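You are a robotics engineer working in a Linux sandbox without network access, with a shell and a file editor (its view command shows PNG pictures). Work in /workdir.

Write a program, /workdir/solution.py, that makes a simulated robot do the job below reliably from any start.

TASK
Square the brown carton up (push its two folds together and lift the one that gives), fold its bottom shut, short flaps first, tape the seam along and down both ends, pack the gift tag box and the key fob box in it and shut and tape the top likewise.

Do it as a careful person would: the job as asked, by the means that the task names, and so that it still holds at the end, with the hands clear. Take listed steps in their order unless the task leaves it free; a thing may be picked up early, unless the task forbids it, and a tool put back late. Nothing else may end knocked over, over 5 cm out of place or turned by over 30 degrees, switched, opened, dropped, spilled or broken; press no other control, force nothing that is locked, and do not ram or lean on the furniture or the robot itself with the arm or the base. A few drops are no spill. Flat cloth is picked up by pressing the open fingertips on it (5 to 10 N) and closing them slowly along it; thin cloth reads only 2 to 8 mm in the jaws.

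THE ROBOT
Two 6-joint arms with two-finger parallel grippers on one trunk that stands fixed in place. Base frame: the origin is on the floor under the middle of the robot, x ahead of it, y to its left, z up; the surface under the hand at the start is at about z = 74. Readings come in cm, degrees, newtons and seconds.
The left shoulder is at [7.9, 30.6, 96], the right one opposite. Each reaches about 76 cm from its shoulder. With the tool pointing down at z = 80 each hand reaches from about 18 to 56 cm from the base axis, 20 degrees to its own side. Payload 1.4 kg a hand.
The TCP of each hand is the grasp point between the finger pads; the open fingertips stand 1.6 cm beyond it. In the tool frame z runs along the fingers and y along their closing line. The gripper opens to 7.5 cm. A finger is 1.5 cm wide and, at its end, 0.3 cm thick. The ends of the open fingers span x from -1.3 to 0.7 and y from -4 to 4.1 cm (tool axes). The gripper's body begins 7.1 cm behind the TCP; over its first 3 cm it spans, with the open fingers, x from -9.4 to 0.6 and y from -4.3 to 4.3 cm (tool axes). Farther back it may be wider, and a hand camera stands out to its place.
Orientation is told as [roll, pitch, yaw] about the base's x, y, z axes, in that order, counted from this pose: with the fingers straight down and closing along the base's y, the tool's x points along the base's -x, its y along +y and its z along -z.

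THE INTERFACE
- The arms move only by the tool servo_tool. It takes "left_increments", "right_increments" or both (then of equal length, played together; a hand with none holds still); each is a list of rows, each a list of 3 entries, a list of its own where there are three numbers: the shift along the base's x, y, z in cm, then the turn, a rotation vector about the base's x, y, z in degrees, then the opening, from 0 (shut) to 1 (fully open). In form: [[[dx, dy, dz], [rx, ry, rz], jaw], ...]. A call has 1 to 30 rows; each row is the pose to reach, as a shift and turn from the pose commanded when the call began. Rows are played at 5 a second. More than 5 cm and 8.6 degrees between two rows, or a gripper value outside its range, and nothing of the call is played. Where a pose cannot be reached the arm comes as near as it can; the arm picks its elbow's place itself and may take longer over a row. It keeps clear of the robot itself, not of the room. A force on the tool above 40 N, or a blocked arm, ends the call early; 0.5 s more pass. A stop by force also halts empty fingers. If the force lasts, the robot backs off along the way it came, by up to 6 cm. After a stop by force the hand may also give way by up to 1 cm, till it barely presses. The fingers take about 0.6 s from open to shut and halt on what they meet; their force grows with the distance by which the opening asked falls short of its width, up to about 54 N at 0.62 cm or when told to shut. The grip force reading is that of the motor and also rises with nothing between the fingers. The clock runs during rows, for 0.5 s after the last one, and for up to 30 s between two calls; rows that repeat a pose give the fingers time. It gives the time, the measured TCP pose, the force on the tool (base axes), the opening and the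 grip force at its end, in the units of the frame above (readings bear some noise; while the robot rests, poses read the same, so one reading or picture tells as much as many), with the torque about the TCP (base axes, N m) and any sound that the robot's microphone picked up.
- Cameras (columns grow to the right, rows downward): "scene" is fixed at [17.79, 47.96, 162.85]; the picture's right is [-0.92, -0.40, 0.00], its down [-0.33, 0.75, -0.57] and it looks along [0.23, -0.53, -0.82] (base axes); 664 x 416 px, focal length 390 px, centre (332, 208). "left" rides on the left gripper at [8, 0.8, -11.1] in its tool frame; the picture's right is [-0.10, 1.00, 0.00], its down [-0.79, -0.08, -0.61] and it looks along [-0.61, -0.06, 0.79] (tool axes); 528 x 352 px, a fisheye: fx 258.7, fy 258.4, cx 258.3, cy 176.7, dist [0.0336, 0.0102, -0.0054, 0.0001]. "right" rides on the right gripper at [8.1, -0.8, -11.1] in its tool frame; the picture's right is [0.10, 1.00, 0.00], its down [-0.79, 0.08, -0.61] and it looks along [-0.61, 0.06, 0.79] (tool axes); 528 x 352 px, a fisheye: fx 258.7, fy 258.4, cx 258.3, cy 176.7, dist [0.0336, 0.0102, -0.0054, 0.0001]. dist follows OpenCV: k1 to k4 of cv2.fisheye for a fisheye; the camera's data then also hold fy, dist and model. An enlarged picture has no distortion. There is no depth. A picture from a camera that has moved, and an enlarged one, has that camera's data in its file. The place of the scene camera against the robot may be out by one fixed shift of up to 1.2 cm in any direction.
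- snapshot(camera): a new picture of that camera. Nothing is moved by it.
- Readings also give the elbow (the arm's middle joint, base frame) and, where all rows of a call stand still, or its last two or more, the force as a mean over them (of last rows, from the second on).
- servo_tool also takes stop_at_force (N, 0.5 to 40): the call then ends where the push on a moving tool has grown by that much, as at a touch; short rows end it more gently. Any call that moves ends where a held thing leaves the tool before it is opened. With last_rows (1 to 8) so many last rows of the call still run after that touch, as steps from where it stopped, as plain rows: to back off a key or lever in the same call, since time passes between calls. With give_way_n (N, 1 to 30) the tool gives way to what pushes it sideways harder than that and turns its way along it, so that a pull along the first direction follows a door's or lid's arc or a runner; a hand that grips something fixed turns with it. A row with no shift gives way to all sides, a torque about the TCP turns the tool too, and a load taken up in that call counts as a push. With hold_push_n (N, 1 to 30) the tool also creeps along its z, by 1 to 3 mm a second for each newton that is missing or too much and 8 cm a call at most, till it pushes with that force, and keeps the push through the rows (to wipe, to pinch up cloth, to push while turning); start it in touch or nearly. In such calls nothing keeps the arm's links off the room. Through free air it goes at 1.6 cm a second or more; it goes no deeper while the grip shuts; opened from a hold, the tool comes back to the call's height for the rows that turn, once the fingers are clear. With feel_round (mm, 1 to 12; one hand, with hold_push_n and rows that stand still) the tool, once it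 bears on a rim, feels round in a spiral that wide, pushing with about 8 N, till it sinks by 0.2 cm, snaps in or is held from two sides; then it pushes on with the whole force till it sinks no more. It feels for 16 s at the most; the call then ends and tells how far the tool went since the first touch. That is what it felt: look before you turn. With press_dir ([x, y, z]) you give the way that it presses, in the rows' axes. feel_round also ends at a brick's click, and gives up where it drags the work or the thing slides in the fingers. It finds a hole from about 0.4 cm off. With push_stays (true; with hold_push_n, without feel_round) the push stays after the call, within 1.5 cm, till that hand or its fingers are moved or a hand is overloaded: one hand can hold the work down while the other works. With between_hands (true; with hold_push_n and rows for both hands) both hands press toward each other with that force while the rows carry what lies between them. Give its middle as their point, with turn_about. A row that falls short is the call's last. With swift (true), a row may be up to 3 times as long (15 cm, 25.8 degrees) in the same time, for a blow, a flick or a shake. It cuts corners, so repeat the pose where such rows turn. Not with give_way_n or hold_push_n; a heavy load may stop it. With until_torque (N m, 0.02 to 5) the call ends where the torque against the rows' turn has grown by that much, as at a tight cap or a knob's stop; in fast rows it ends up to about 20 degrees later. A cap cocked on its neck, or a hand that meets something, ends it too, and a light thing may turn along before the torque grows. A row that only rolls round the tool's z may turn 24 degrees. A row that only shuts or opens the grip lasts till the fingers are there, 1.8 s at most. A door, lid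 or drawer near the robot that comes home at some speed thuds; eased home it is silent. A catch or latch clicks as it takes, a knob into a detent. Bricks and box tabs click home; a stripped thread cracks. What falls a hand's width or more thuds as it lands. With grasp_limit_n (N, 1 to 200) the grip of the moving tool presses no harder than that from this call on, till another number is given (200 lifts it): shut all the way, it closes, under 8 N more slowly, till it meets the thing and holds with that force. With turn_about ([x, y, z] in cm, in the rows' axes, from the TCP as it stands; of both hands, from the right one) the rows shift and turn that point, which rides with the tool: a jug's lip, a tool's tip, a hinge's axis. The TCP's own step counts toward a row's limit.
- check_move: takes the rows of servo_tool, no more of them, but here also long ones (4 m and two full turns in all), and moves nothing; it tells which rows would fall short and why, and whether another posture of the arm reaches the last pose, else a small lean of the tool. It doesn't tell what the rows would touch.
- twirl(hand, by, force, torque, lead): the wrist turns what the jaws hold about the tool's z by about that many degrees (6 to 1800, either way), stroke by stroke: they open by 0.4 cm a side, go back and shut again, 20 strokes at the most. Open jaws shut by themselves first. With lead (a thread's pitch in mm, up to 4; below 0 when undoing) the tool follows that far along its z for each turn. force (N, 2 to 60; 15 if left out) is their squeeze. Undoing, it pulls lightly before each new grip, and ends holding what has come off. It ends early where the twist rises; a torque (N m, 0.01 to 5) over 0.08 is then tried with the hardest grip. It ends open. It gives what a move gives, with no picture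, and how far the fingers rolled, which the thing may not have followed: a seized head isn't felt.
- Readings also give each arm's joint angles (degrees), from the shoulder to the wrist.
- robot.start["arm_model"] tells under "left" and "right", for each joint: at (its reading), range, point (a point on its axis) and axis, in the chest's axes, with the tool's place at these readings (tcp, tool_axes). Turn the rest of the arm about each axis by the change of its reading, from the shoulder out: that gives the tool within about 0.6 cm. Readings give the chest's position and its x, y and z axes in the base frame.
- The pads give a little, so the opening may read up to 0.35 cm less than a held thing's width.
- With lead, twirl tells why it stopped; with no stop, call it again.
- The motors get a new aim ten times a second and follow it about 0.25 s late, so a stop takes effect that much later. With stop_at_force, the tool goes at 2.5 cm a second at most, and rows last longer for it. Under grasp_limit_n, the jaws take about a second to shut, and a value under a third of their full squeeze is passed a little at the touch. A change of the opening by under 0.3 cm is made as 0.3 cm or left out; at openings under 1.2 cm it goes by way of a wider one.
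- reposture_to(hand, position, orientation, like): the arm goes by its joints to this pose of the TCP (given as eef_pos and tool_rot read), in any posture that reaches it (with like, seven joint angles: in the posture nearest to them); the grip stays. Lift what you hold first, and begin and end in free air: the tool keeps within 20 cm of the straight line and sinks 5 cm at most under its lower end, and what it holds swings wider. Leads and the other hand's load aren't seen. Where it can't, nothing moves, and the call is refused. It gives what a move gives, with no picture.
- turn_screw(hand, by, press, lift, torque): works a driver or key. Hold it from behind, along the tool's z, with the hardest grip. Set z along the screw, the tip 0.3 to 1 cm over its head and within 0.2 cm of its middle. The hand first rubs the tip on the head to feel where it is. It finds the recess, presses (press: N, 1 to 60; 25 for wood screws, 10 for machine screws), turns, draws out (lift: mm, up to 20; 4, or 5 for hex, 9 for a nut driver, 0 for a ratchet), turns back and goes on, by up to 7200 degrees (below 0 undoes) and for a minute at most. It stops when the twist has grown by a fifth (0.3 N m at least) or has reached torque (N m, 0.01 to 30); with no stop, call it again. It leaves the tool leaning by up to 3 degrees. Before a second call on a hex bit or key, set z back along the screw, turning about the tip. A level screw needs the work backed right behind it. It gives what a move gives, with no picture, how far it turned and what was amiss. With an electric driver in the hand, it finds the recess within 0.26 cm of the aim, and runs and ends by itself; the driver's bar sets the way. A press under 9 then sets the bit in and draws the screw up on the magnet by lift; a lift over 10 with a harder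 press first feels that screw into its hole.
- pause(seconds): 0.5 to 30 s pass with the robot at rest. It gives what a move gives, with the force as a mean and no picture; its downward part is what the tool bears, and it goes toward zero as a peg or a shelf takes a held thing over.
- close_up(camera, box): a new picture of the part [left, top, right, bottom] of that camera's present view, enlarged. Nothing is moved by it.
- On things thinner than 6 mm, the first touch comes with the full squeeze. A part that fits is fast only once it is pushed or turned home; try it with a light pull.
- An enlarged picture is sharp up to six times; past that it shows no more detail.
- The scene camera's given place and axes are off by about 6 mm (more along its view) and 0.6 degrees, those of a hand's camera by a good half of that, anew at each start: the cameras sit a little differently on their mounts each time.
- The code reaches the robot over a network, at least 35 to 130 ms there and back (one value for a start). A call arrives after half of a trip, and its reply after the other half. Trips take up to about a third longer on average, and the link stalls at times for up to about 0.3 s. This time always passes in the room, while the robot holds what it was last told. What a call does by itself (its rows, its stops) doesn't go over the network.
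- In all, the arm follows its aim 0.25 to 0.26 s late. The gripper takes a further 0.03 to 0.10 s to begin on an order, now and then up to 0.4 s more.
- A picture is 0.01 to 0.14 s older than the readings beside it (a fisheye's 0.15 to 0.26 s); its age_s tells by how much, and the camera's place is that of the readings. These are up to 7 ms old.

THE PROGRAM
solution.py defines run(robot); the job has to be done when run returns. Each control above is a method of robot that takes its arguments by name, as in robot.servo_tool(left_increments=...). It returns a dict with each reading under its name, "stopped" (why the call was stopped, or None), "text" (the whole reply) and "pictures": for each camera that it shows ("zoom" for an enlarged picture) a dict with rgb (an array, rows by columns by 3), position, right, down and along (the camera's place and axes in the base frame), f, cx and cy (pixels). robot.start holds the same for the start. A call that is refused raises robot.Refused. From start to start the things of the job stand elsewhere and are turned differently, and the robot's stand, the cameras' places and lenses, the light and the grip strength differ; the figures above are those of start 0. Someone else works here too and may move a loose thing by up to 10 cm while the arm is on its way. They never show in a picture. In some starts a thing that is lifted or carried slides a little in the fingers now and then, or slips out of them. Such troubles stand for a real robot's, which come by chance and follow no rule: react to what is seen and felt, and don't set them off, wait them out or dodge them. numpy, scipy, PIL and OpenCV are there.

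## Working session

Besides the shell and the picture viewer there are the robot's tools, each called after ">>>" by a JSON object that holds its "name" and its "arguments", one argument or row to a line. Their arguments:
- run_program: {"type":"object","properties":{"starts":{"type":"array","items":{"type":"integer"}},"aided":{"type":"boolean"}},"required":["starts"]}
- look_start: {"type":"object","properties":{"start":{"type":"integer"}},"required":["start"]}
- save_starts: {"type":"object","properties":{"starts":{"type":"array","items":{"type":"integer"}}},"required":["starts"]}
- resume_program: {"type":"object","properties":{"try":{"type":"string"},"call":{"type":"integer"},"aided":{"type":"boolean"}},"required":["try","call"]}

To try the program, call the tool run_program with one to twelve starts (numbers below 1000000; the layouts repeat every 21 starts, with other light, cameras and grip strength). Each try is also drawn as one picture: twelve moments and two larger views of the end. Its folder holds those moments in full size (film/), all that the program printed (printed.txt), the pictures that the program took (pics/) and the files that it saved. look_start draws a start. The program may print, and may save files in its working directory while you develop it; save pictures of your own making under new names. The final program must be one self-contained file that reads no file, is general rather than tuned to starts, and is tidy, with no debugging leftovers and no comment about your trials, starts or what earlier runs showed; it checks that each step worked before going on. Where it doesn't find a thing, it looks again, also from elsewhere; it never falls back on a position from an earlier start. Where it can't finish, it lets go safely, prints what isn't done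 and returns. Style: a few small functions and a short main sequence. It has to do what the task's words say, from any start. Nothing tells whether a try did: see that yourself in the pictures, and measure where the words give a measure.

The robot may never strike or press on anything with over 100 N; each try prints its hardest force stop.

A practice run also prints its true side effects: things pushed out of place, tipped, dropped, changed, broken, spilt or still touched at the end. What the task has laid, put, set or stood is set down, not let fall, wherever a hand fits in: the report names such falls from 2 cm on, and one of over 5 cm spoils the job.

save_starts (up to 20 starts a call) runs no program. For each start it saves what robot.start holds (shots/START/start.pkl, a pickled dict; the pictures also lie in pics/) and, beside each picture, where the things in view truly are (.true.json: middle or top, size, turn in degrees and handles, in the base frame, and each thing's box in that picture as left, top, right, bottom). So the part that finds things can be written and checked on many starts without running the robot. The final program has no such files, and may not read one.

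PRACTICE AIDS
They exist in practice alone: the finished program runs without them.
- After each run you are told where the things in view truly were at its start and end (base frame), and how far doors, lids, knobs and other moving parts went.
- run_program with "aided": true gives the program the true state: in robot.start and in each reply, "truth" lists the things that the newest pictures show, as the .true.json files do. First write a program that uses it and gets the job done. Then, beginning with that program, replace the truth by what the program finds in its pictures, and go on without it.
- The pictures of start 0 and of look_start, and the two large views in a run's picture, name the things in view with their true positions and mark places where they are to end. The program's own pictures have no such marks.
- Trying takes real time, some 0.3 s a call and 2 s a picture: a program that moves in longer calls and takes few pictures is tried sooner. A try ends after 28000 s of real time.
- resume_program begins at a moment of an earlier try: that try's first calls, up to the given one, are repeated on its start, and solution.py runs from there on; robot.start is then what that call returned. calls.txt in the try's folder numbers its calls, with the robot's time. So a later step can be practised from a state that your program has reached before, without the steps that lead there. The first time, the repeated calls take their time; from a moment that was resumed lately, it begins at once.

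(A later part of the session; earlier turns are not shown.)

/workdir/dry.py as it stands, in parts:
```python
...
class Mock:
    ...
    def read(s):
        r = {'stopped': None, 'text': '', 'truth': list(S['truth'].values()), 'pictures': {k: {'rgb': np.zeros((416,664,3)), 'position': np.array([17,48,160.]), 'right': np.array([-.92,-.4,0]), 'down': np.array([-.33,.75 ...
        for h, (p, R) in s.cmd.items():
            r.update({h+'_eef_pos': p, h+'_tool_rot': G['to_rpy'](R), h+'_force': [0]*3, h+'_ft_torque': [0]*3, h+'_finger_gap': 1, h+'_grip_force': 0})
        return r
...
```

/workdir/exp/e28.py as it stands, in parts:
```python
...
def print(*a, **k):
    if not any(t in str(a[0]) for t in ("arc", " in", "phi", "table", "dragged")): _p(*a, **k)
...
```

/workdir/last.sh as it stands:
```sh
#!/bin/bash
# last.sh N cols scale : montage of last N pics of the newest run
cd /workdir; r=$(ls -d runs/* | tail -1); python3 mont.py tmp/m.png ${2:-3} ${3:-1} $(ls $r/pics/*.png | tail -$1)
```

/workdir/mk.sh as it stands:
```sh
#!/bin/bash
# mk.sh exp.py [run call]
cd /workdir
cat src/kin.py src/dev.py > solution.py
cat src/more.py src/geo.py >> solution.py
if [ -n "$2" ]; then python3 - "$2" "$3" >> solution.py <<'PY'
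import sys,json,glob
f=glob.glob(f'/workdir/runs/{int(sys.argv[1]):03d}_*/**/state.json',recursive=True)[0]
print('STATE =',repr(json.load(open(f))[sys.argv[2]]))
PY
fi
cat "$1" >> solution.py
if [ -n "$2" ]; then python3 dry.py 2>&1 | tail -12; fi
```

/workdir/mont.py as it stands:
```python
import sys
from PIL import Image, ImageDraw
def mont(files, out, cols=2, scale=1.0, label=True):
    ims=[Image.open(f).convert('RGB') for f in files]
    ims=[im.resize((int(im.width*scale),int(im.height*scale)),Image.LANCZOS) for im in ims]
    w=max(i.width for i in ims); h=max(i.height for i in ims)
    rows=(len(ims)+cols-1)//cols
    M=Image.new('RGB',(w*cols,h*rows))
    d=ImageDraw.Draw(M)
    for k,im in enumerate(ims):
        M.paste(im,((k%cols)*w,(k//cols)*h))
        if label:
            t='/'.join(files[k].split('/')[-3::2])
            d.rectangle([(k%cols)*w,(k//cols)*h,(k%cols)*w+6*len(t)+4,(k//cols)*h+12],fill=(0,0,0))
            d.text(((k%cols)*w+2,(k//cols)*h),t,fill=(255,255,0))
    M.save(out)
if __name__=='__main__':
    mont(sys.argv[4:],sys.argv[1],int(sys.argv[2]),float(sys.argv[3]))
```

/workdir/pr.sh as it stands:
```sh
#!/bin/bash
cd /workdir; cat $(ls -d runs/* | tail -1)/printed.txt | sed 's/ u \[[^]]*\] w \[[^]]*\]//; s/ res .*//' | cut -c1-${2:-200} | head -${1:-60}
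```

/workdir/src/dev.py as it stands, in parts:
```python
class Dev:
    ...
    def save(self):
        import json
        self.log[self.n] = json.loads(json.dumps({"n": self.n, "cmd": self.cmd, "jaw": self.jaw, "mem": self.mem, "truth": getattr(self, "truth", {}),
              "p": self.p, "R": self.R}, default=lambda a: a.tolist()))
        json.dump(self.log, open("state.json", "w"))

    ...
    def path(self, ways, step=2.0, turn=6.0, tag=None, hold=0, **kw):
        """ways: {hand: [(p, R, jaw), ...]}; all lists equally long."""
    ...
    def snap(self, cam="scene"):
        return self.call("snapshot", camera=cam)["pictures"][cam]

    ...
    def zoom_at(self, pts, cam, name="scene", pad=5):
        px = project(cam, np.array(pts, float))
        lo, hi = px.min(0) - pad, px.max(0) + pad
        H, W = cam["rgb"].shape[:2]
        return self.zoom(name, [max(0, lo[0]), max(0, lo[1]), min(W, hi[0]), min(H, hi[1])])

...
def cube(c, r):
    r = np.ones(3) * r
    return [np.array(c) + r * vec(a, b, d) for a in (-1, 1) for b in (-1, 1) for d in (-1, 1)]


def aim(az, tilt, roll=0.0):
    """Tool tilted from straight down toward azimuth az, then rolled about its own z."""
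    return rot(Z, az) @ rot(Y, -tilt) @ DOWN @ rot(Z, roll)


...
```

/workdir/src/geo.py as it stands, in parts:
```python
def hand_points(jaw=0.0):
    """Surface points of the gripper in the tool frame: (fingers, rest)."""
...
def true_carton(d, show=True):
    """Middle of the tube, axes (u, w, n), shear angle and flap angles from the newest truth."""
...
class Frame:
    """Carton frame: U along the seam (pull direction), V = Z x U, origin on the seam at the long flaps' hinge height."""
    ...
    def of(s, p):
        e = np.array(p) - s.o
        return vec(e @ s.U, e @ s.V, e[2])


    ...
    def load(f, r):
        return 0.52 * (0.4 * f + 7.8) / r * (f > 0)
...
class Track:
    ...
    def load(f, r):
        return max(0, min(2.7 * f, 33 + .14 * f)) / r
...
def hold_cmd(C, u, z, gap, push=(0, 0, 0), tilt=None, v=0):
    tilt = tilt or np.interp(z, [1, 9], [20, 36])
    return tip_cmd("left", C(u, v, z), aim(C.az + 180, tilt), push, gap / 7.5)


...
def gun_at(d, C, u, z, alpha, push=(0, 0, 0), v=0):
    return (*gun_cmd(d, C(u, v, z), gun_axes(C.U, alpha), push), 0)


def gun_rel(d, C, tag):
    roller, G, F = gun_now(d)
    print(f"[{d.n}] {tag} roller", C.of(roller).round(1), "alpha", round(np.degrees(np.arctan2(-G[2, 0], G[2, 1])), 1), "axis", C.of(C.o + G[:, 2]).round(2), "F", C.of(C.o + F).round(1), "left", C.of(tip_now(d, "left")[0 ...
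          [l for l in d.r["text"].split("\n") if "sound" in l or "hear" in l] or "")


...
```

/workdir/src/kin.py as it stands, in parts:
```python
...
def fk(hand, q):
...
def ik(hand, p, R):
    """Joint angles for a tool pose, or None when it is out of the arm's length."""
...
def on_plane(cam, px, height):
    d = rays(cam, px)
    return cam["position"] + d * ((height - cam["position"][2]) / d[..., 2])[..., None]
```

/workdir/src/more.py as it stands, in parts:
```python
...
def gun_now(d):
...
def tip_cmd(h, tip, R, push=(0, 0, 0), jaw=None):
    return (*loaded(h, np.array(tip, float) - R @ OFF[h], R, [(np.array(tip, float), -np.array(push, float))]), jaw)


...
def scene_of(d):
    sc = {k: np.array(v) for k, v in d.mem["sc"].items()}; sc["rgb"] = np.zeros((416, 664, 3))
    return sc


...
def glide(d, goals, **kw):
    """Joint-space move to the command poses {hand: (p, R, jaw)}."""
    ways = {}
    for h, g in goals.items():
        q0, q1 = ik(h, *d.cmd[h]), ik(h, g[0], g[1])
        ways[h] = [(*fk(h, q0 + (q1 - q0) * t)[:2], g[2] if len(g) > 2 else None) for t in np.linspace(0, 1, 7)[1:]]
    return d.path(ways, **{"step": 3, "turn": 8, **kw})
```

>>> {"name": "resume_program", "arguments": {
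  "try": "runs/072_start13",
  "call": 129,
  "aided": true
}}

```text
start 13: the program ran to its end; ended at 279 s after 14 calls; force stops 0; side effects: carton back bottom is still touched; carton front bottom is still touched; tape gun is still touched; picture: runs/073_start13/film.png
truly, at the start (base frame, cm): brown carton middle [45.3, -11.9, 74.2], turned -90.0 degrees; gift tag box middle [62.5, 8.4, 77.7], turned -69.0 degrees; brown carton inside top [40.9, -11.9, 81.8], turned -90.0 degrees; key fob box middle [48.1, 21.5, 77.0], turned -135.0 degrees; brown carton back bottom flap middle [36.4, -26.9, 75.1], turned to 0.0 degrees (shut 90.0, open 0.0); brown carton back wall middle [45.3, -26.9, 75.1], turned to 178.0 degrees (shut 90.0, open 0.0); brown carton back top flap middle [54.2, -27.0, 75.1], turned to 0.0 degrees (shut 90.0, open 0.0); blue tape gun middle [59.5, -46.9, 76.9], turned -22.0 degrees
truly, at the end (base frame, cm): brown carton middle [29.7, -1.0, 86.7], turned -39.0 degrees; gift tag box middle [64.8, 18.5, 77.7], turned -91.0 degrees; brown carton inside top [34.4, 5.0, 91.2], turned -39.0 degrees; key fob box middle [62.5, 29.4, 77.0], turned -91.0 degrees; brown carton front bottom flap middle [31.6, 1.5, 93.7], turned to 58.6 degrees (shut 90.0, open 0.0); brown carton back bottom flap middle [37.7, 8.0, 93.7], turned to 60.0 degrees (shut 90.0, open 0.0); brown carton left bottom flap middle [28.8, 9.3, 90.5], turned to 102.7 degrees (shut 90.0, open 0.0); blue tape gun middle [47.8, -6.5, 103.2], turned -116.0 degrees; brown carton right bottom flap middle [40.6, 0.2, 90.6], turned to 102.6 degrees (shut 90.0, open 0.0); brown carton left wall middle [26.0, 11.8, 86.6], turned to 87.4 degrees (shut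 90.0, open 0.0); brown carton back wall middle [39.8, 10.5, 86.8], turned to 92.6 degrees (shut 90.0, open 0.0); brown carton right wall middle [43.5, -2.2, 86.8], turned to 87.4 degrees (shut 90.0, open 0.0); brown carton left top flap middle [26.2, 11.7, 78.1], turned to 1.1 degrees (shut 90.0, open 0.0); brown carton front top flap middle [29.8, -1.0, 77.8], turned to 0.3 degrees (shut 90.0, open 0.0); brown carton back top flap middle [39.9, 10.5, 77.9], turned to 0.9 degrees (shut 90.0, open 0.0)
truly, parts that move: brown carton back bottom flap turns from 90 (shut) to 0 (open) degrees: 0 at the start, 0 to 90.7 on the way, 60 at the end; brown carton back wall turns from 90 (shut) to 0 (open) degrees: 178 at the start, 92.4 to 178 on the way, 92.6 at the end; brown carton back top flap turns from 90 (shut) to 0 (open) degrees: 0 at the start, 0 to 0.9 on the way, 0.9 at the end; brown carton left bottom flap turns from 90 (shut) to 0 (open) degrees: 102.7 at the start, 102.7 to 102.7 on the way, 102.7 at the end; brown carton front bottom flap turns from 90 (shut) to 0 (open) degrees: 35.6 at the start, 35.6 to 90.6 on the way, 58.6 at the end; brown carton left wall turns from 90 (shut) to 0 (open) degrees: 87.4 at the start, 87.4 to 87.6 on the way, 87.4 at the end; brown carton right bottom flap turns from 90 (shut) to 0 (open) degrees: 102.7 at the start, 102.6 to 102.7 on the way, 102.6 at the end; brown carton right wall turns from 90 (shut) to 0 (open) degrees: 87.4 at the start, 87.3 to 87.6 on the way, 87.4 at the end
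[130] edge 0 roller [-12.3   0.2   0.1] alpha 87.4 axis [0.01 1.   0.  ] F [-3.9  0.1  0. ] left [ 2.   0.2 -0.2]  ['heard: rip']
[131] edge 30 roller [-12.3   0.5   0.1] alpha 87.3 axis [0.01 1.   0.02] F [-3.7 -0.3  0.8] left [ 2.   0.2 -0.2]  
[132] edge 60 roller [-12.4   1.3  -0.5] alpha 87.3 axis [0.02 1.   0.04] F [-2.7  0.2  1. ] left [ 2.   0.2 -0.2]  
[133] edge 90 roller [-12.5   1.7  -1.2] alpha 87.0 axis [0.04 1.   0.06] F [-1.2 -0.6 -0.2] left [ 2.   0.2 -0.2]  
   [133] carton [44.2 -1.7 86.6] u [ 0.83 -0.55  0.  ] w [ 0. -0. -1.] th 87.4 {'FBF': 90.6, 'RBF': 102.6, 'BBF': 90.6, 'LBF': 102.7} res 0.07 12
[134] top -10 roller [-12.4   2.3  -2. ] alpha 85.7 axis [0.05 0.99 0.09] F [-2.2 -0.3  0.1] left [ 2.2  0.2 -0.3]  
[135] top -8.5 roller [-12.3   2.3  -2. ] alpha 83.8 axis [0.08 0.99 0.08] F [-3.2 -0.5 -0.3] left [ 2.2  0.2 -0.3]  
[136] top -7 roller [-12.2   2.4  -1.8] alpha 82.1 axis [0.09 0.99 0.08] F [-4.  -0.6 -0.5] left [ 2.3  0.2 -0.3]  
   [136] carton [44.2 -1.7 86.6] u [ 0.83 -0.55  0.  ] w [ 0. -0. -1.] th 87.4 {'FBF': 90.6, 'RBF': 102.6, 'BBF': 90.7, 'LBF': 102.7} res 0.06 12
[138] top -5 roller [-10.1   2.4  -1.6] alpha 81.5 axis [0.08 0.99 0.08] F [-4.2 -0.5 -0.5] left [ 4.2  0.1 -0.1]  
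   [138] carton [42.6 -0.5 86.6] u [ 0.82 -0.57  0.  ] w [ 0. -0. -1.] th 87.4 {'FBF': 90.6, 'RBF': 102.6, 'BBF': 90.6, 'LBF': 102.7} res 0.05 12
[139] top -3 roller [-8.1  2.5 -1.6] alpha 81.3 axis [0.08 0.99 0.08] F [-4.3 -0.5 -0.4] left [ 6.1  0.1 -0.1]  
   [139] carton [41.   0.6 86.6] u [ 0.81 -0.58  0.  ] w [ 0. -0. -1.] th 87.5 {'FBF': 90.6, 'RBF': 102.6, 'BBF': 90.6, 'LBF': 102.7} res 0.07 12
[140] top -1 roller [-6.2  2.6 -1.7] alpha 81.4 axis [0.08 0.99 0.09] F [-4.3 -0.4 -0.2] left [ 8.  0. -0.]  
   [140] carton [39.5  1.7 86.6] u [ 0.81 -0.59  0.  ] w [ 0. -0. -1.] th 87.6 {'FBF': 90.6, 'RBF': 102.6, 'BBF': 90.6, 'LBF': 102.7} res 0.07 12
[142] free roller [-0.8  3.3 -2.3] alpha 89.2 axis [0.02 0.99 0.12] F [-0.5  0.1  0.9] left [13.5 -0.   4.3]  ['heard: snap']
   [142] carton [34.8  4.8 86.7] u [ 0.78 -0.63  0.01] w [ 0.01 -0.   -1.  ] th 87.4 {'FBF': 58.6, 'RBF': 102.6, 'BBF': 60.0, 'LBF': 102.7} res 0.06 12
```

```bash
cd /workdir; ./last.sh 3 2 1
```

```text
(no output)
```

View /workdir/tmp/m.png

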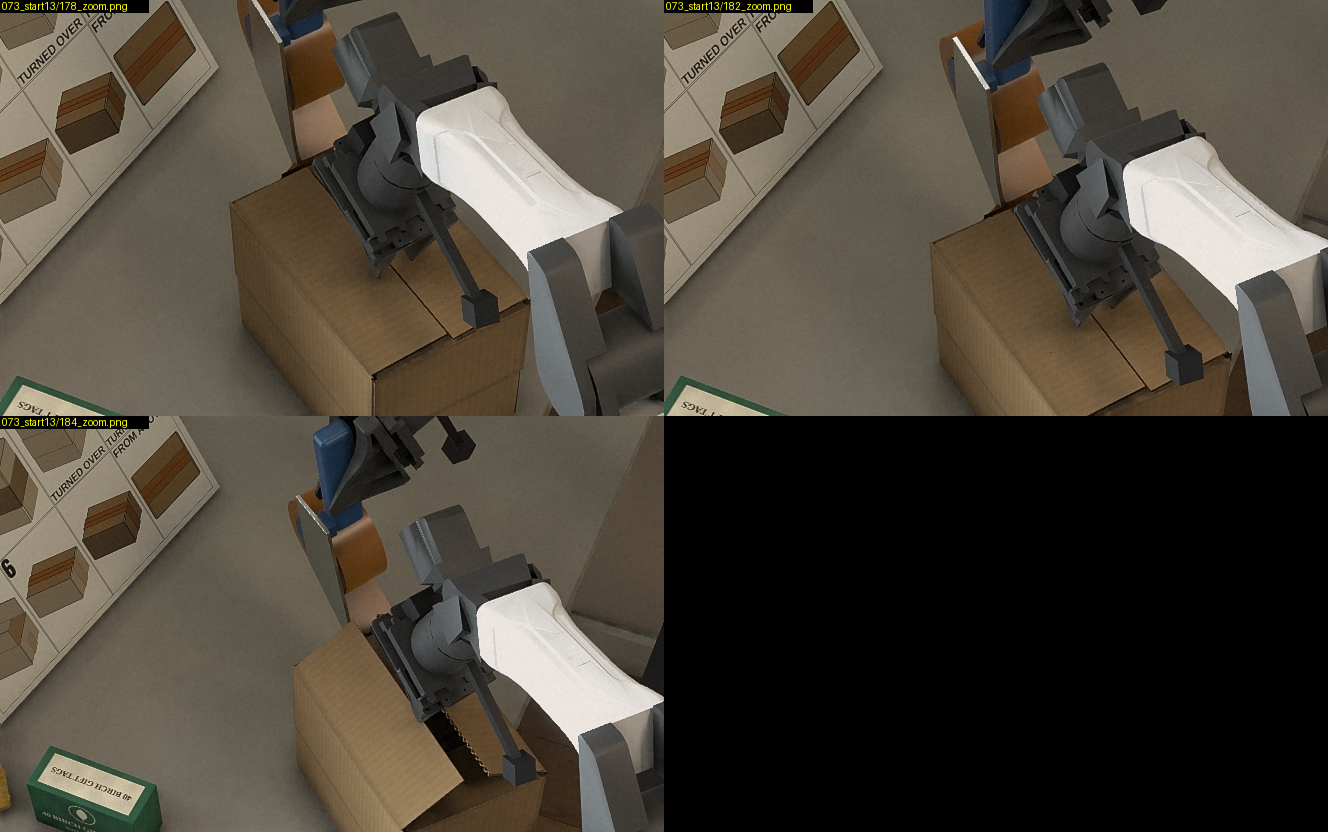

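```bash
cd /workdir; cat > exp/e48.py <<'EOF'
SID = 13
def run(robot):
    d = Dev(robot)
    C = Frame(*d.mem["C"]); sc = scene_of(d)
    for u, z, Fu, Fz in ((-12.4, .5, 3.5, 0), (-12.2, 1.3, 2, 0), (-11.6, 1.8, 1, 0), (-10.8, 1.7, 0, 1), (-10.5, 1.5, 0, 5)):
        d.path({"right": [gun_at(d, C, u, z, 87, C.U * Fu - Z * Fz)]}, step=.5); gun_rel(d, C, f"edge {u} {z}")
    true_carton(d)
    if C.of(gun_now(d)[0])[2] < 1: return
    for u in (-9, -7.5, -6):
        d.path({"right": [gun_at(d, C, u, 1.5, 87, -Z * 6)]}, step=.5); gun_rel(d, C, f"top {u}")
    true_carton(d)
    d.zoom_at(cube(C(-5, 0, 0), 10), sc)
    d.path({"left": [hold_cmd(C, 2, -.2, 3, -Z * 8), hold_cmd(C, 2, -.2, 3), hold_cmd(C, 3, 1.5, 3)]}, step=.6); gun_rel(d, C, "hop"); true_carton(d)
    d.path({"left": [hold_cmd(C, 14, 4, 3)]}, step=1); gun_rel(d, C, "free"); true_carton(d)
    d.zoom_at(cube(C(-2, 0, 0), 12), sc)
    for u, al in ((-3, 75), (0, 60), (4, 45)):
        d.path({"right": [gun_at(d, C, u, 1.5, al, -Z * 6)], "left": [hold_cmd(C, 14 + (u + 6) * .5, 4, 3, v=-(u+6) * 1.5)]}, step=.5); gun_rel(d, C, f"top {u}"); true_carton(d)
    d.zoom_at(cube(C(-2, 0, 0), 12), sc)
EOF
./mk.sh exp/e48.py 72 129
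```

```text
dry ok, calls to 145
```

>>> {"name": "resume_program", "arguments": {
  "try": "runs/072_start13",
  "call": 129,
  "aided": true
}}

```text
start 13: the program ran to its end; ended at 294 s after 16 calls; force stops 0; side effects: tape gun is still touched; picture: runs/074_start13/film.png
truly, at the start (base frame, cm): brown carton middle [45.3, -11.9, 74.2], turned -90.0 degrees; gift tag box middle [62.5, 8.4, 77.7], turned -69.0 degrees; brown carton inside top [40.9, -11.9, 81.8], turned -90.0 degrees; key fob box middle [48.1, 21.5, 77.0], turned -135.0 degrees; brown carton back bottom flap middle [36.4, -26.9, 75.1], turned to 0.0 degrees (shut 90.0, open 0.0); brown carton back wall middle [45.3, -26.9, 75.1], turned to 178.0 degrees (shut 90.0, open 0.0); brown carton back top flap middle [54.2, -27.0, 75.1], turned to 0.0 degrees (shut 90.0, open 0.0); blue tape gun middle [59.5, -46.9, 76.9], turned -22.0 degrees
truly, at the end (base frame, cm): brown carton middle [39.7, -7.9, 86.6], turned -34.0 degrees; gift tag box middle [64.8, 18.5, 77.7], turned -91.0 degrees; brown carton inside top [43.9, -1.6, 91.1], turned -34.0 degrees; key fob box middle [62.5, 29.4, 77.0], turned -91.0 degrees; blue tape gun middle [35.3, 3.6, 106.5], turned -35.0 degrees; brown carton left wall middle [34.9, 4.5, 86.6], turned to 87.4 degrees (shut 90.0, open 0.0); brown carton left bottom flap middle [37.9, 2.3, 90.5], turned to 102.7 degrees (shut 90.0, open 0.0); brown carton back bottom flap middle [46.6, 1.3, 91.7], turned to 90.6 degrees (shut 90.0, open 0.0); brown carton back wall middle [48.7, 4.5, 86.6], turned to 92.6 degrees (shut 90.0, open 0.0); brown carton front bottom flap middle [41.8, -4.8, 91.7], turned to 90.6 degrees (shut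 90.0, open 0.0); brown carton left top flap middle [35.0, 4.4, 78.2], turned to 1.1 degrees (shut 90.0, open 0.0); brown carton back top flap middle [48.7, 4.4, 77.8], turned to 0.8 degrees (shut 90.0, open 0.0); brown carton right bottom flap middle [50.5, -5.7, 90.5], turned to 102.6 degrees (shut 90.0, open 0.0); brown carton right wall middle [53.5, -7.9, 86.6], turned to 87.4 degrees (shut 90.0, open 0.0); brown carton right top flap middle [53.5, -7.9, 78.2], turned to -0.0 degrees (shut 90.0, open 0.0)
truly, parts that move: brown carton back bottom flap turns from 90 (shut) to 0 (open) degrees: 0 at the start, 0 to 90.7 on the way, 90.6 at the end; brown carton back wall turns from 90 (shut) to 0 (open) degrees: 178 at the start, 92.6 to 178 on the way, 92.6 at the end; brown carton back top flap turns from 90 (shut) to 0 (open) degrees: 0 at the start, 0 to 0.8 on the way, 0.8 at the end; brown carton front bottom flap turns from 90 (shut) to 0 (open) degrees: 90.6 at the start, 90.6 to 90.6 on the way, 90.6 at the end; brown carton left bottom flap turns from 90 (shut) to 0 (open) degrees: 102.7 at the start, 102.7 to 102.7 on the way, 102.7 at the end; brown carton right bottom flap turns from 90 (shut) to 0 (open) degrees: 102.6 at the start, 102.6 to 102.6 on the way, 102.6 at the end; brown carton left wall turns from 90 (shut) to 0 (open) degrees: 87.4 at the start, 87.4 to 87.4 on the way, 87.4 at the end; brown carton right wall turns from 90 (shut) to 0 (open) degrees: 87.4 at the start, 87.4 to 87.4 on the way, 87.4 at the end
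.2 1.3 roller [-10.2  -0.    1.6] alpha 89.8 axis [-0.02  1.   -0.01] F [-0.6 -0.1  1. ] left [ 2.   0.2 -0.2]  
[132] edge -11.6 1.8 roller [-9.9 -0.1  1.6] alpha 89.7 axis [-0.02  1.    0.  ] F [ 0.3 -0.6  0. ] left [ 2.   0.2 -0.2]  
[133] edge -10.8 1.7 roller [-10.5   0.1   1.6] alpha 87.7 axis [-0.  1.  0.] F [0.3 0.1 1.2] left [ 2.   0.2 -0.2]  
[134] edge -10.5 1.5 roller [-10.5   0.1   1.4] alpha 87.2 axis [ 0.  1. -0.] F [ 0.1 -0.5  4.9] left [ 2.   0.2 -0.3]  ['heard: snap, rip']
   [134] carton [44.2 -1.7 86.6] u [ 0.83 -0.55  0.  ] w [ 0. -0. -1.] th 87.4 {'FBF': 90.6, 'RBF': 102.6, 'BBF': 90.7, 'LBF': 102.7} res 0.07 11
[135] top -9 roller [-10.   -0.    1.4] alpha 85.9 axis [ 0.01  1.   -0.  ] F [-0.5 -0.1  5.6] left [ 2.   0.2 -0.3]  
[136] top -7.5 roller [-8.8 -0.1  1.4] alpha 85.5 axis [ 0.01  1.   -0.  ] F [-0.6 -0.1  5.6] left [ 2.   0.2 -0.3]  ['heard: rip']
[137] top -6 roller [-7.1 -0.2  1.4] alpha 85.5 axis [ 0.01  1.   -0.  ] F [-0.6 -0.5  5.3] left [ 2.   0.2 -0.3]  
   [137] carton [44.2 -1.7 86.6] u [ 0.83 -0.55  0.  ] w [ 0. -0. -1.] th 87.4 {'FBF': 90.6, 'RBF': 102.6, 'BBF': 90.7, 'LBF': 102.7} res 0.07 11
[139] hop roller [-7.1 -0.2  1.4] alpha 85.6 axis [ 0.01  1.   -0.  ] F [-0.6 -0.4  5.4] left [3.  0.  1.3]  
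   [139] carton [44.2 -1.7 86.6] u [ 0.83 -0.55  0.  ] w [ 0. -0. -1.] th 87.4 {'FBF': 90.6, 'RBF': 102.6, 'BBF': 90.6, 'LBF': 102.7} res 0.06 12
[140] free roller [-7.1 -0.2  1.4] alpha 85.7 axis [ 0.01  1.   -0.  ] F [-0.5 -0.4  5.4] left [14.1 -0.1  3.7]  
   [140] carton [44.2 -1.7 86.6] u [ 0.83 -0.55  0.  ] w [ 0. -0. -1.] th 87.4 {'FBF': 90.6, 'RBF': 102.6, 'BBF': 90.6, 'LBF': 102.7} res 0.06 12
[142] top -3 roller [-3.6 -0.   1.4] alpha 74.7 axis [ 0.01  1.   -0.  ] F [-0.3 -0.5  5.4] left [15.5 -4.4  3.9]  ['heard: rip, rip']
   [142] carton [44.2 -1.7 86.6] u [ 0.83 -0.55  0.  ] w [ 0. -0. -1.] th 87.4 {'FBF': 90.6, 'RBF': 102.6, 'BBF': 90.6, 'LBF': 102.7} res 0.06 12
[143] top 0 roller [-0.5  0.1  1.4] alpha 60.0 axis [0.01 1.   0.  ] F [-0.3 -0.2  5.6] left [17. -9.  4.]  ['heard: rip, rip']
   [143] carton [44.2 -1.7 86.6] u [ 0.83 -0.55  0.  ] w [ 0. -0. -1.] th 87.4 {'FBF': 90.6, 'RBF': 102.6, 'BBF': 90.6, 'LBF': 102.7} res 0.06 12
[144] top 4 roller [3.9 0.3 1.4] alpha 45.1 axis [0.01 1.   0.01] F [0.6 0.8 6.4] left [ 19.  -15.1   3.9]  ['heard: rip, rip']
   [144] carton [44.2 -1.7 86.6] u [ 0.83 -0.55  0.  ] w [ 0. -0. -1.] th 87.4 {'FBF': 90.6, 'RBF': 102.6, 'BBF': 90.6, 'LBF': 102.7} res 0.06 12
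```

```bash
cd /workdir; ./last.sh 3 2 1
```

```text
(no output)
```

View /workdir/tmp/m.png

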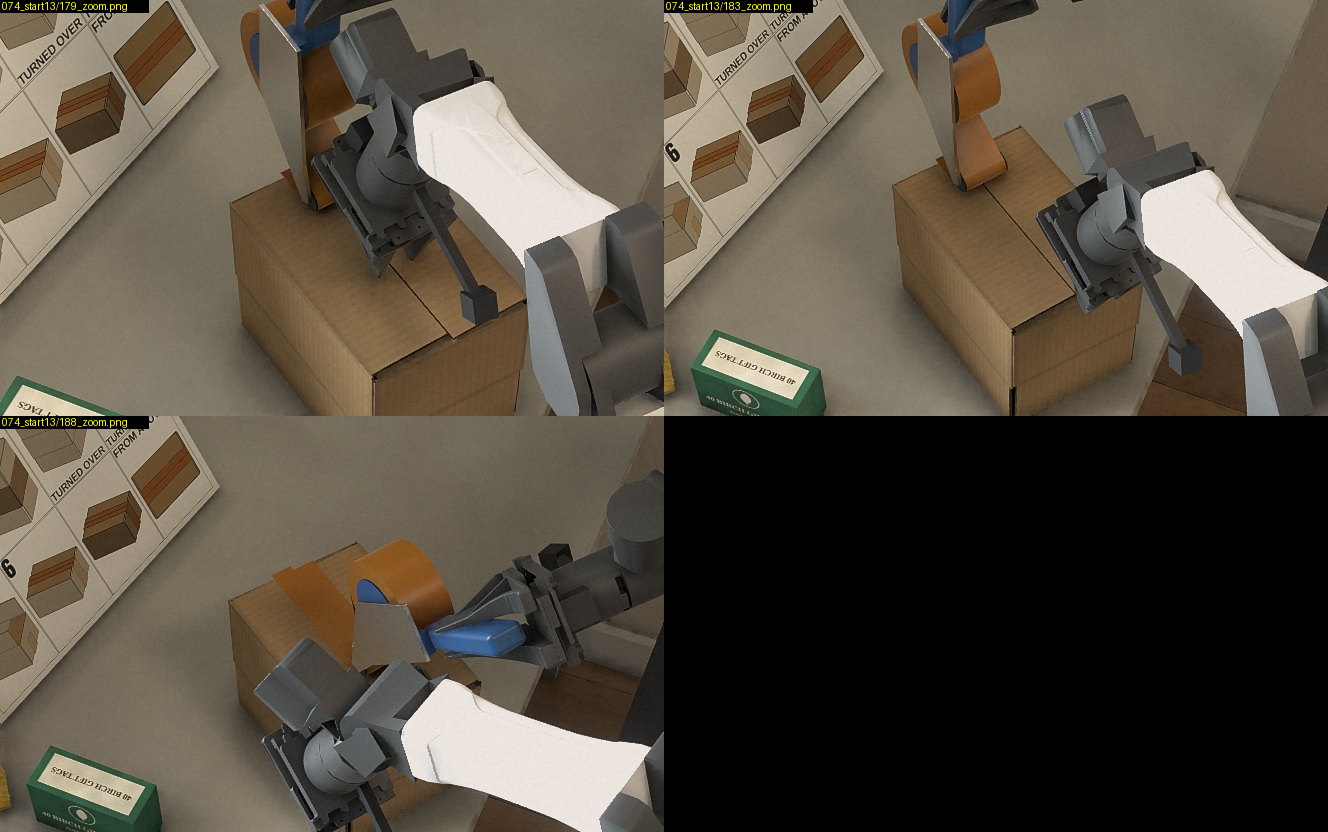

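```bash
cd /workdir; ./pr.sh 6; python3 - <<'EOF'
from PIL import Image
im=Image.open('runs/074_start13/pics/188_zoom.png').crop((220,100,460,260)).resize((1200,800),Image.LANCZOS); im.save('tmp/m.png')
EOF
ls runs/074_start13/film; grep -n -i "sound\|heard" -r runs/074_start13/calls.txt | head; ls start0/pics; ls pics | head
```

```text
[130] edge -12.4 0.5 roller [-12.   -0.1   0.8] alpha 87.9 axis [ 0.  1. -0.] F [-3.   0.4  1. ] left [ 2.   0.2 -0.2]  
[131] edge -12.2 1.3 roller [-10.2  -0.    1.6] alpha 89.8 axis [-0.02  1.   -0.01] F [-0.6 -0.1  1. ] left [ 2.   0.2 -0.2]  
[132] edge -11.6 1.8 roller [-9.9 -0.1  1.6] alpha 89.7 axis [-0.02  1.    0.  ] F [ 0.3 -0.6  0. ] left [ 2.   0.2 -0.2]  
[133] edge -10.8 1.7 roller [-10.5   0.1   1.6] alpha 87.7 axis [-0.  1.  0.] F [0.3 0.1 1.2] left [ 2.   0.2 -0.2]  
[134] edge -10.5 1.5 roller [-10.5   0.1   1.4] alpha 87.2 axis [ 0.  1. -0.] F [ 0.1 -0.5  4.9] left [ 2.   0.2 -0.3]  ['heard: snap, rip']
   [134] carton [44.2 -1.7 86.6] th 87.4 {'FBF': 90.6, 'RBF': 102.6, 'BBF': 90.7, 'LBF': 102.7}
00_262s.png
01_262s.png
02_278s.png
03_278s.png
04_278s.png
05_278s.png
06_293s.png
07_293s.png
08_293s.png
09_293s.png
10_294s.png
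11_294s.png
000_left.json
000_left.png
000_right.json
000_right.png
000_scene.json
000_scene.png
```

View /workdir/tmp/m.png

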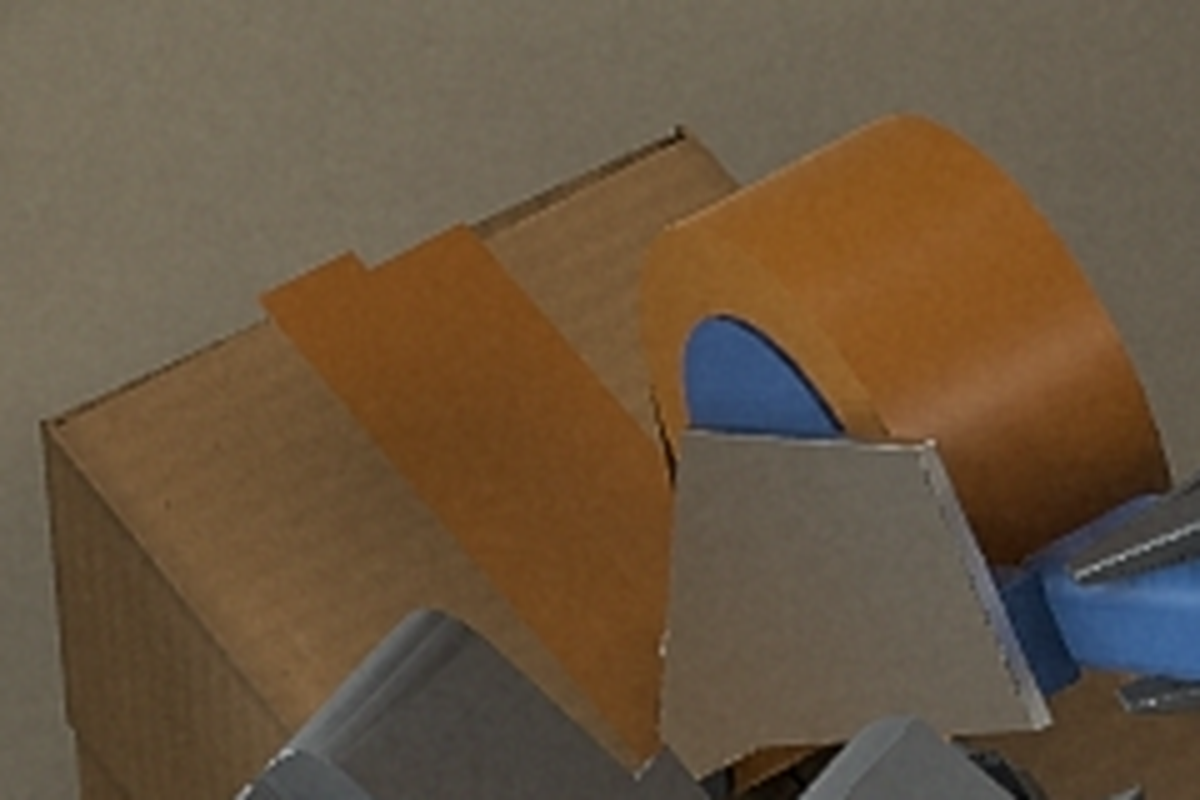

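```bash
cd /workdir; ls tmp/*.png | head -50; ls runs/001*/pics runs/002*/pics runs/003*/pics | head -60
```

```text
tmp/m.png
tmp/m2.png
tmp/s00.png
tmp/s01.png
tmp/s02.png
tmp/s03.png
tmp/s04.png
tmp/s05.png
tmp/s06.png
tmp/s07.png
tmp/s08.png
tmp/s09.png
tmp/s10.png
tmp/s11.png
tmp/s12.png
tmp/s13.png
tmp/s14.png
tmp/s15.png
tmp/s16.png
tmp/s17.png
tmp/s18.png
tmp/s19.png
runs/002_start1/pics:
000_left.json
000_left.png
000_right.json
000_right.png
000_scene.json
000_scene.png

runs/003_start1/pics:
000_left.json
000_left.png
000_right.json
000_right.png
000_scene.json
000_scene.png
001_zoom.json
001_zoom.png
002_zoom.json
002_zoom.png
003_zoom.json
003_zoom.png
004_zoom.json
004_zoom.png
005_zoom.json
005_zoom.png
006_zoom.json
006_zoom.png
007_zoom.json
007_zoom.pngls: cannot access 'runs/001*/pics': No such file or directory
```

```bash
cd /workdir; python3 mont.py tmp/m.png 3 0.6 runs/003_start1/pics/*zoom.png; ls runs/003_start1/pics/*zoom.png | wc -l
```

```text
7
```

View /workdir/tmp/m.png

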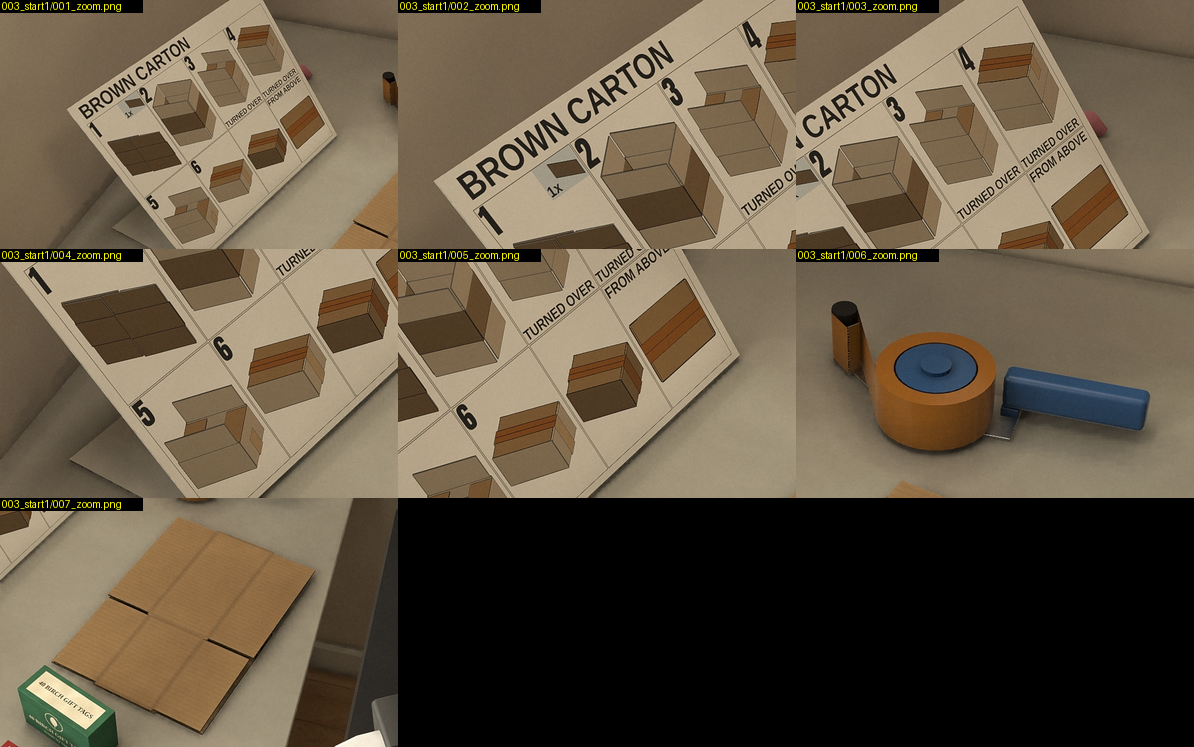

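```bash
cd /workdir
cat > exp/e49.py <<'EOF'
SID = 13
def run(robot):
    d = Dev(robot)
    C = Frame(*d.mem["C"]); sc = scene_of(d)
    for u, al in ((6, 36), (8, 28), (9.7, 28)):
        d.path({"right": [gun_at(d, C, u, 1.5, al, -Z * 6)]}, step=.5); gun_rel(d, C, f"top {u}")
    true_carton(d)
    RL = aim(-90, 20)
    hold = lambda z, F=(0, 0, 0): tip_cmd("left", C(2, -3, z), RL, F, 0)
    glide(d, {"left": tip_cmd("left", C(8, -14, 5), RL, jaw=0)})
    d.path({"left": [hold(4), hold(.5)]}, step=1)
    d.path({"left": [hold(.2, -Z * 20)]}, step=.6); gun_rel(d, C, "held"); true_carton(d)
    d.snap()
    d.path({"right": [gun_at(d, C, u, z, 28, -C.U * Fu - Z * Fz) for u, z, Fu, Fz in ((10.5, 1.5, 0, 3), (11.2, 1.5, 0, .5), (12.2, 1, 0, 0), (12.6, -.6, .5, 0))]}, step=.5); gun_rel(d, C, f"edge")
    for z in (-.8, -1.5, -2.2, -2.9, -3.6, -4.3, -5, -5.7, -6.4):
        d.path({"right": [gun_at(d, C, 12.45, z, 28, -C.U * 5.5)], "left": [hold(.2, -Z * 20 + C.U * 3)]}, step=.5); gun_rel(d, C, f"down {z}")
    true_carton(d)
    for u in (12.5, 13.5, 15, 17):
        d.path({"right": [gun_at(d, C, u, -6.4, 28)], "left": [hold(.2, -Z * 20)]}, step=.5); gun_rel(d, C, f"off {u}")
    d.path({"left": [hold(.2), hold(4), tip_cmd("left", C(8, -18, 7), RL, jaw=0)]}, step=1); true_carton(d)
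    d.zoom_at(cube(C(0, 0, -3), 12), sc)
EOF
./mk.sh exp/e49.py 74 144
```

```text
  call 166 left margin 0.7725767696151706 [ 47.79  18.04 100.81] [-14.87  36.05  49.33  87.23  17.08  74.4 ]
dry ok, calls to 167
```

>>> {"name": "resume_program", "arguments": {
  "try": "runs/074_start13",
  "call": 144,
  "aided": true
}}

```text
start 13: the program ran to its end; ended at 312 s after 8 calls; force stops 0; side effects: carton back bottom is still touched; tape gun is still touched; picture: runs/075_start13/film.png
truly, at the start (base frame, cm): brown carton middle [45.3, -11.9, 74.2], turned -90.0 degrees; gift tag box middle [62.5, 8.4, 77.7], turned -69.0 degrees; brown carton inside top [40.9, -11.9, 81.8], turned -90.0 degrees; key fob box middle [48.1, 21.5, 77.0], turned -135.0 degrees; brown carton back bottom flap middle [36.4, -26.9, 75.1], turned to 0.0 degrees (shut 90.0, open 0.0); brown carton back wall middle [45.3, -26.9, 75.1], turned to 178.0 degrees (shut 90.0, open 0.0); brown carton back top flap middle [54.2, -27.0, 75.1], turned to 0.0 degrees (shut 90.0, open 0.0); blue tape gun middle [59.5, -46.9, 76.9], turned -22.0 degrees
truly, at the end (base frame, cm): brown carton middle [39.7, -7.9, 86.6], turned -34.0 degrees; gift tag box middle [64.8, 18.5, 77.7], turned -91.0 degrees; brown carton inside top [43.9, -1.5, 91.1], turned -34.0 degrees; key fob box middle [62.5, 29.4, 77.0], turned -91.0 degrees; brown carton back bottom flap middle [46.6, 1.3, 91.7], turned to 90.7 degrees (shut 90.0, open 0.0); brown carton left bottom flap middle [37.9, 2.3, 90.5], turned to 102.7 degrees (shut 90.0, open 0.0); brown carton back wall middle [48.7, 4.5, 86.6], turned to 92.6 degrees (shut 90.0, open 0.0); brown carton front bottom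 flap middle [41.8, -4.8, 91.7], turned to 90.5 degrees (shut 90.0, open 0.0); blue tape gun middle [26.7, 9.6, 103.9], turned -33.0 degrees; brown carton right bottom flap middle [50.5, -5.7, 90.5], turned to 102.6 degrees (shut 90.0, open 0.0); brown carton left wall middle [34.9, 4.5, 86.6], turned to 87.4 degrees (shut 90.0, open 0.0); brown carton back top flap middle [48.7, 4.4, 77.8], turned to 0.8 degrees (shut 90.0, open 0.0); brown carton left top flap middle [35.0, 4.4, 78.1], turned to 1.1 degrees (shut 90.0, open 0.0); brown carton right top flap middle [53.5, -7.9, 78.1], turned to -0.0 degrees (shut 90.0, open 0.0); leaflet middle [86.3, -10.6, 87.3], turned -100.0 degrees
truly, parts that move: brown carton back bottom flap turns from 90 (shut) to 0 (open) degrees: 0 at the start, 0 to 90.7 on the way, 90.7 at the end; brown carton back wall turns from 90 (shut) to 0 (open) degrees: 178 at the start, 92.6 to 178 on the way, 92.6 at the end; brown carton back top flap turns from 90 (shut) to 0 (open) degrees: 0 at the start, 0 to 0.8 on the way, 0.8 at the end; brown carton front bottom flap turns from 90 (shut) to 0 (open) degrees: 90.6 at the start, 90.5 to 90.6 on the way, 90.5 at the end; brown carton left bottom flap turns from 90 (shut) to 0 (open) degrees: 102.7 at the start, 102.7 to 102.7 on the way, 102.7 at the end; brown carton right bottom flap turns from 90 (shut) to 0 (open) degrees: 102.6 at the start, 102.6 to 102.6 on the way, 102.6 at the end; brown carton left wall turns from 90 (shut) to 0 (open) degrees: 87.4 at the start, 87.4 to 87.4 on the way, 87.4 at the end; brown carton right wall turns from 90 (shut) to 0 (open) degrees: 87.4 at the start, 87.4 to 87.4 on the way, 87.4 at the end
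[145] top 6 roller [5.8 0.3 1.3] alpha 36.5 axis [0.01 1.   0.  ] F [0.1 0.3 5.4] left [ 19.  -15.1   3.9]  ['heard: rip']
[146] top 8 roller [7.7 0.2 1.3] alpha 28.2 axis [0.01 1.   0.  ] F [-0.7 -0.3  5.3] left [ 19.  -15.1   3.9]  ['heard: rip']
[147] top 9.7 roller [9.4 0.2 1.3] alpha 28.0 axis [0.01 1.   0.  ] F [-0.5 -0.2  5.5] left [ 19.  -15.1   3.9]  ['heard: rip']
   [147] carton [44.2 -1.7 86.6] u [ 0.83 -0.55  0.  ] w [ 0. -0. -1.] th 87.4 {'FBF': 90.6, 'RBF': 102.6, 'BBF': 90.6, 'LBF': 102.7} res 0.06 11
[150] held roller [9.4 0.5 1.2] alpha 27.7 axis [0.01 1.   0.01] F [-0.3  0.2  5.4] left [ 2.3 -3.4 -0.3]  
   [150] carton [44.2 -1.7 86.6] u [ 0.83 -0.55  0.  ] w [ 0. -0. -1.] th 87.4 {'FBF': 90.5, 'RBF': 102.6, 'BBF': 90.6, 'LBF': 102.7} res 0.06 11
SHORT 152 ['right hand out of reach, approached as far as the arm can: row 7 (row 7: the arm would meet the other arm; short by 0.6 cm and 1.0 degrees)']
```

```bash
cd /workdir; ./pr.sh 40; ./last.sh 2 2 1
```

```text
[145] top 6 roller [5.8 0.3 1.3] alpha 36.5 axis [0.01 1.   0.  ] F [0.1 0.3 5.4] left [ 19.  -15.1   3.9]  ['heard: rip']
[146] top 8 roller [7.7 0.2 1.3] alpha 28.2 axis [0.01 1.   0.  ] F [-0.7 -0.3  5.3] left [ 19.  -15.1   3.9]  ['heard: rip']
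[147] top 9.7 roller [9.4 0.2 1.3] alpha 28.0 axis [0.01 1.   0.  ] F [-0.5 -0.2  5.5] left [ 19.  -15.1   3.9]  ['heard: rip']
   [147] carton [44.2 -1.7 86.6] th 87.4 {'FBF': 90.6, 'RBF': 102.6, 'BBF': 90.6, 'LBF': 102.7}
[150] held roller [9.4 0.5 1.2] alpha 27.7 axis [0.01 1.   0.01] F [-0.3  0.2  5.4] left [ 2.3 -3.4 -0.3]  
   [150] carton [44.2 -1.7 86.6] th 87.4 {'FBF': 90.5, 'RBF': 102.6, 'BBF': 90.6, 'LBF': 102.7}
SHORT 152 ['right hand out of reach, approached as far as the arm can: row 7 (row 7: the arm would meet the other arm; short by 0.6 cm and 1.0 degrees)']
```

View /workdir/tmp/m.png

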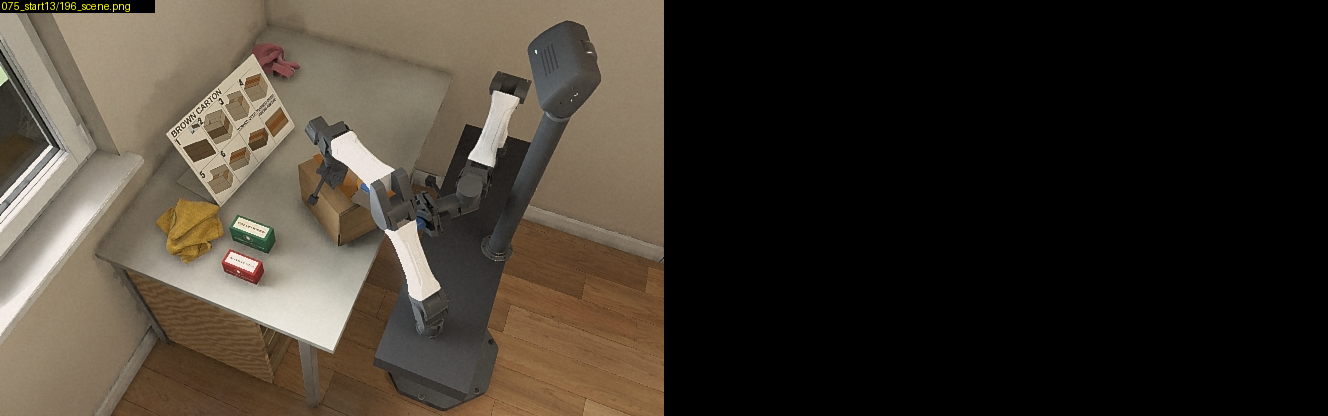

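```bash
cd /workdir; cat tmp/lib.py; cat > tmp/cl.py <<'EOF'
exec(open('/workdir/tmp/lib.py').read())
import json
SID=13
S=json.load(open('/workdir/runs/075_start13/state.json'))
sc=json.load(open('/workdir/runs/075_start13/pics/196_scene.json')); sc={k:(np.array(v) if isinstance(v,list) else v) for k,v in sc.items()}
print(sc.keys())
print('column base',on_plane(sc,[[497,248],[482,248],[512,250]],89))
def seg(a,b,n=12): return a+(b-a)*np.linspace(0,1,n)[:,None]
def arm_pts(h,p,R,jaw=0.3):
    q=ik(h,p,R); _,_,P=fk(h,q)
    f,r=hand_points(jaw); H=np.vstack([f,r])@R.T+p
    return {'hand':(H,0),'upper':(seg(P[0],P[1]),3.5),'fore':(seg(P[1],P[2]),3.5),'wrist':(seg(P[2],P[3]),3.5)}
from scipy.spatial.distance import cdist
for n in ('150','152'):
    s=S[n]; A={h:arm_pts(h,np.array(s['p'][h]),np.array(s['R'][h])) for h in ('left','right')}
    print(n,{h:ik(h,np.array(s['p'][h]),np.array(s['R'][h])) for h in A}, s['p'])
    print(sorted([(round(cdist(a[0],b[0]).min()-a[1]-b[1],1),k,l) for k,a in A['left'].items() for l,b in A['right'].items()])[:4])
EOF
python3 tmp/cl.py
```

```text
exec(open('/workdir/src/kin.py').read()+open('/workdir/src/dev.py').read()+open('/workdir/src/more.py').read()+open('/workdir/src/geo.py').read())
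dict_keys(['position', 'right', 'down', 'along', 'f', 'cx', 'cy', 'age_s'])
column base [[-5.3   1.62 89.  ]
 [-1.44  3.26 89.  ]
 [-9.31  0.61 89.  ]]
150 {'left': array([-35.29,  40.16,  59.5 ,  67.11,  13.24,  53.18]), 'right': array([ 87.81,   7.56, 120.76, -25.62,  47.84, -54.82])} {'left': [44.31, 2.42, 93.63], 'right': [22.39, 12.77, 105.72]}
[(np.float64(3.6), 'upper', 'hand'), (np.float64(4.5), 'fore', 'hand'), (np.float64(12.1), 'upper', 'wrist'), (np.float64(13.4), 'fore', 'wrist')]
152 {'left': array([-35.3 ,  40.3 ,  59.28,  67.34,  13.22,  53.21]), 'right': array([ 89.19,   8.71, 119.31, -25.74,  48.97, -54.81])} {'left': [44.3, 2.43, 93.62], 'right': [21.52, 13.49, 105.94]}
[(np.float64(3.3), 'upper', 'hand'), (np.float64(4.6), 'fore', 'hand'), (np.float64(12.1), 'upper', 'wrist'), (np.float64(13.6), 'fore', 'wrist')]
```

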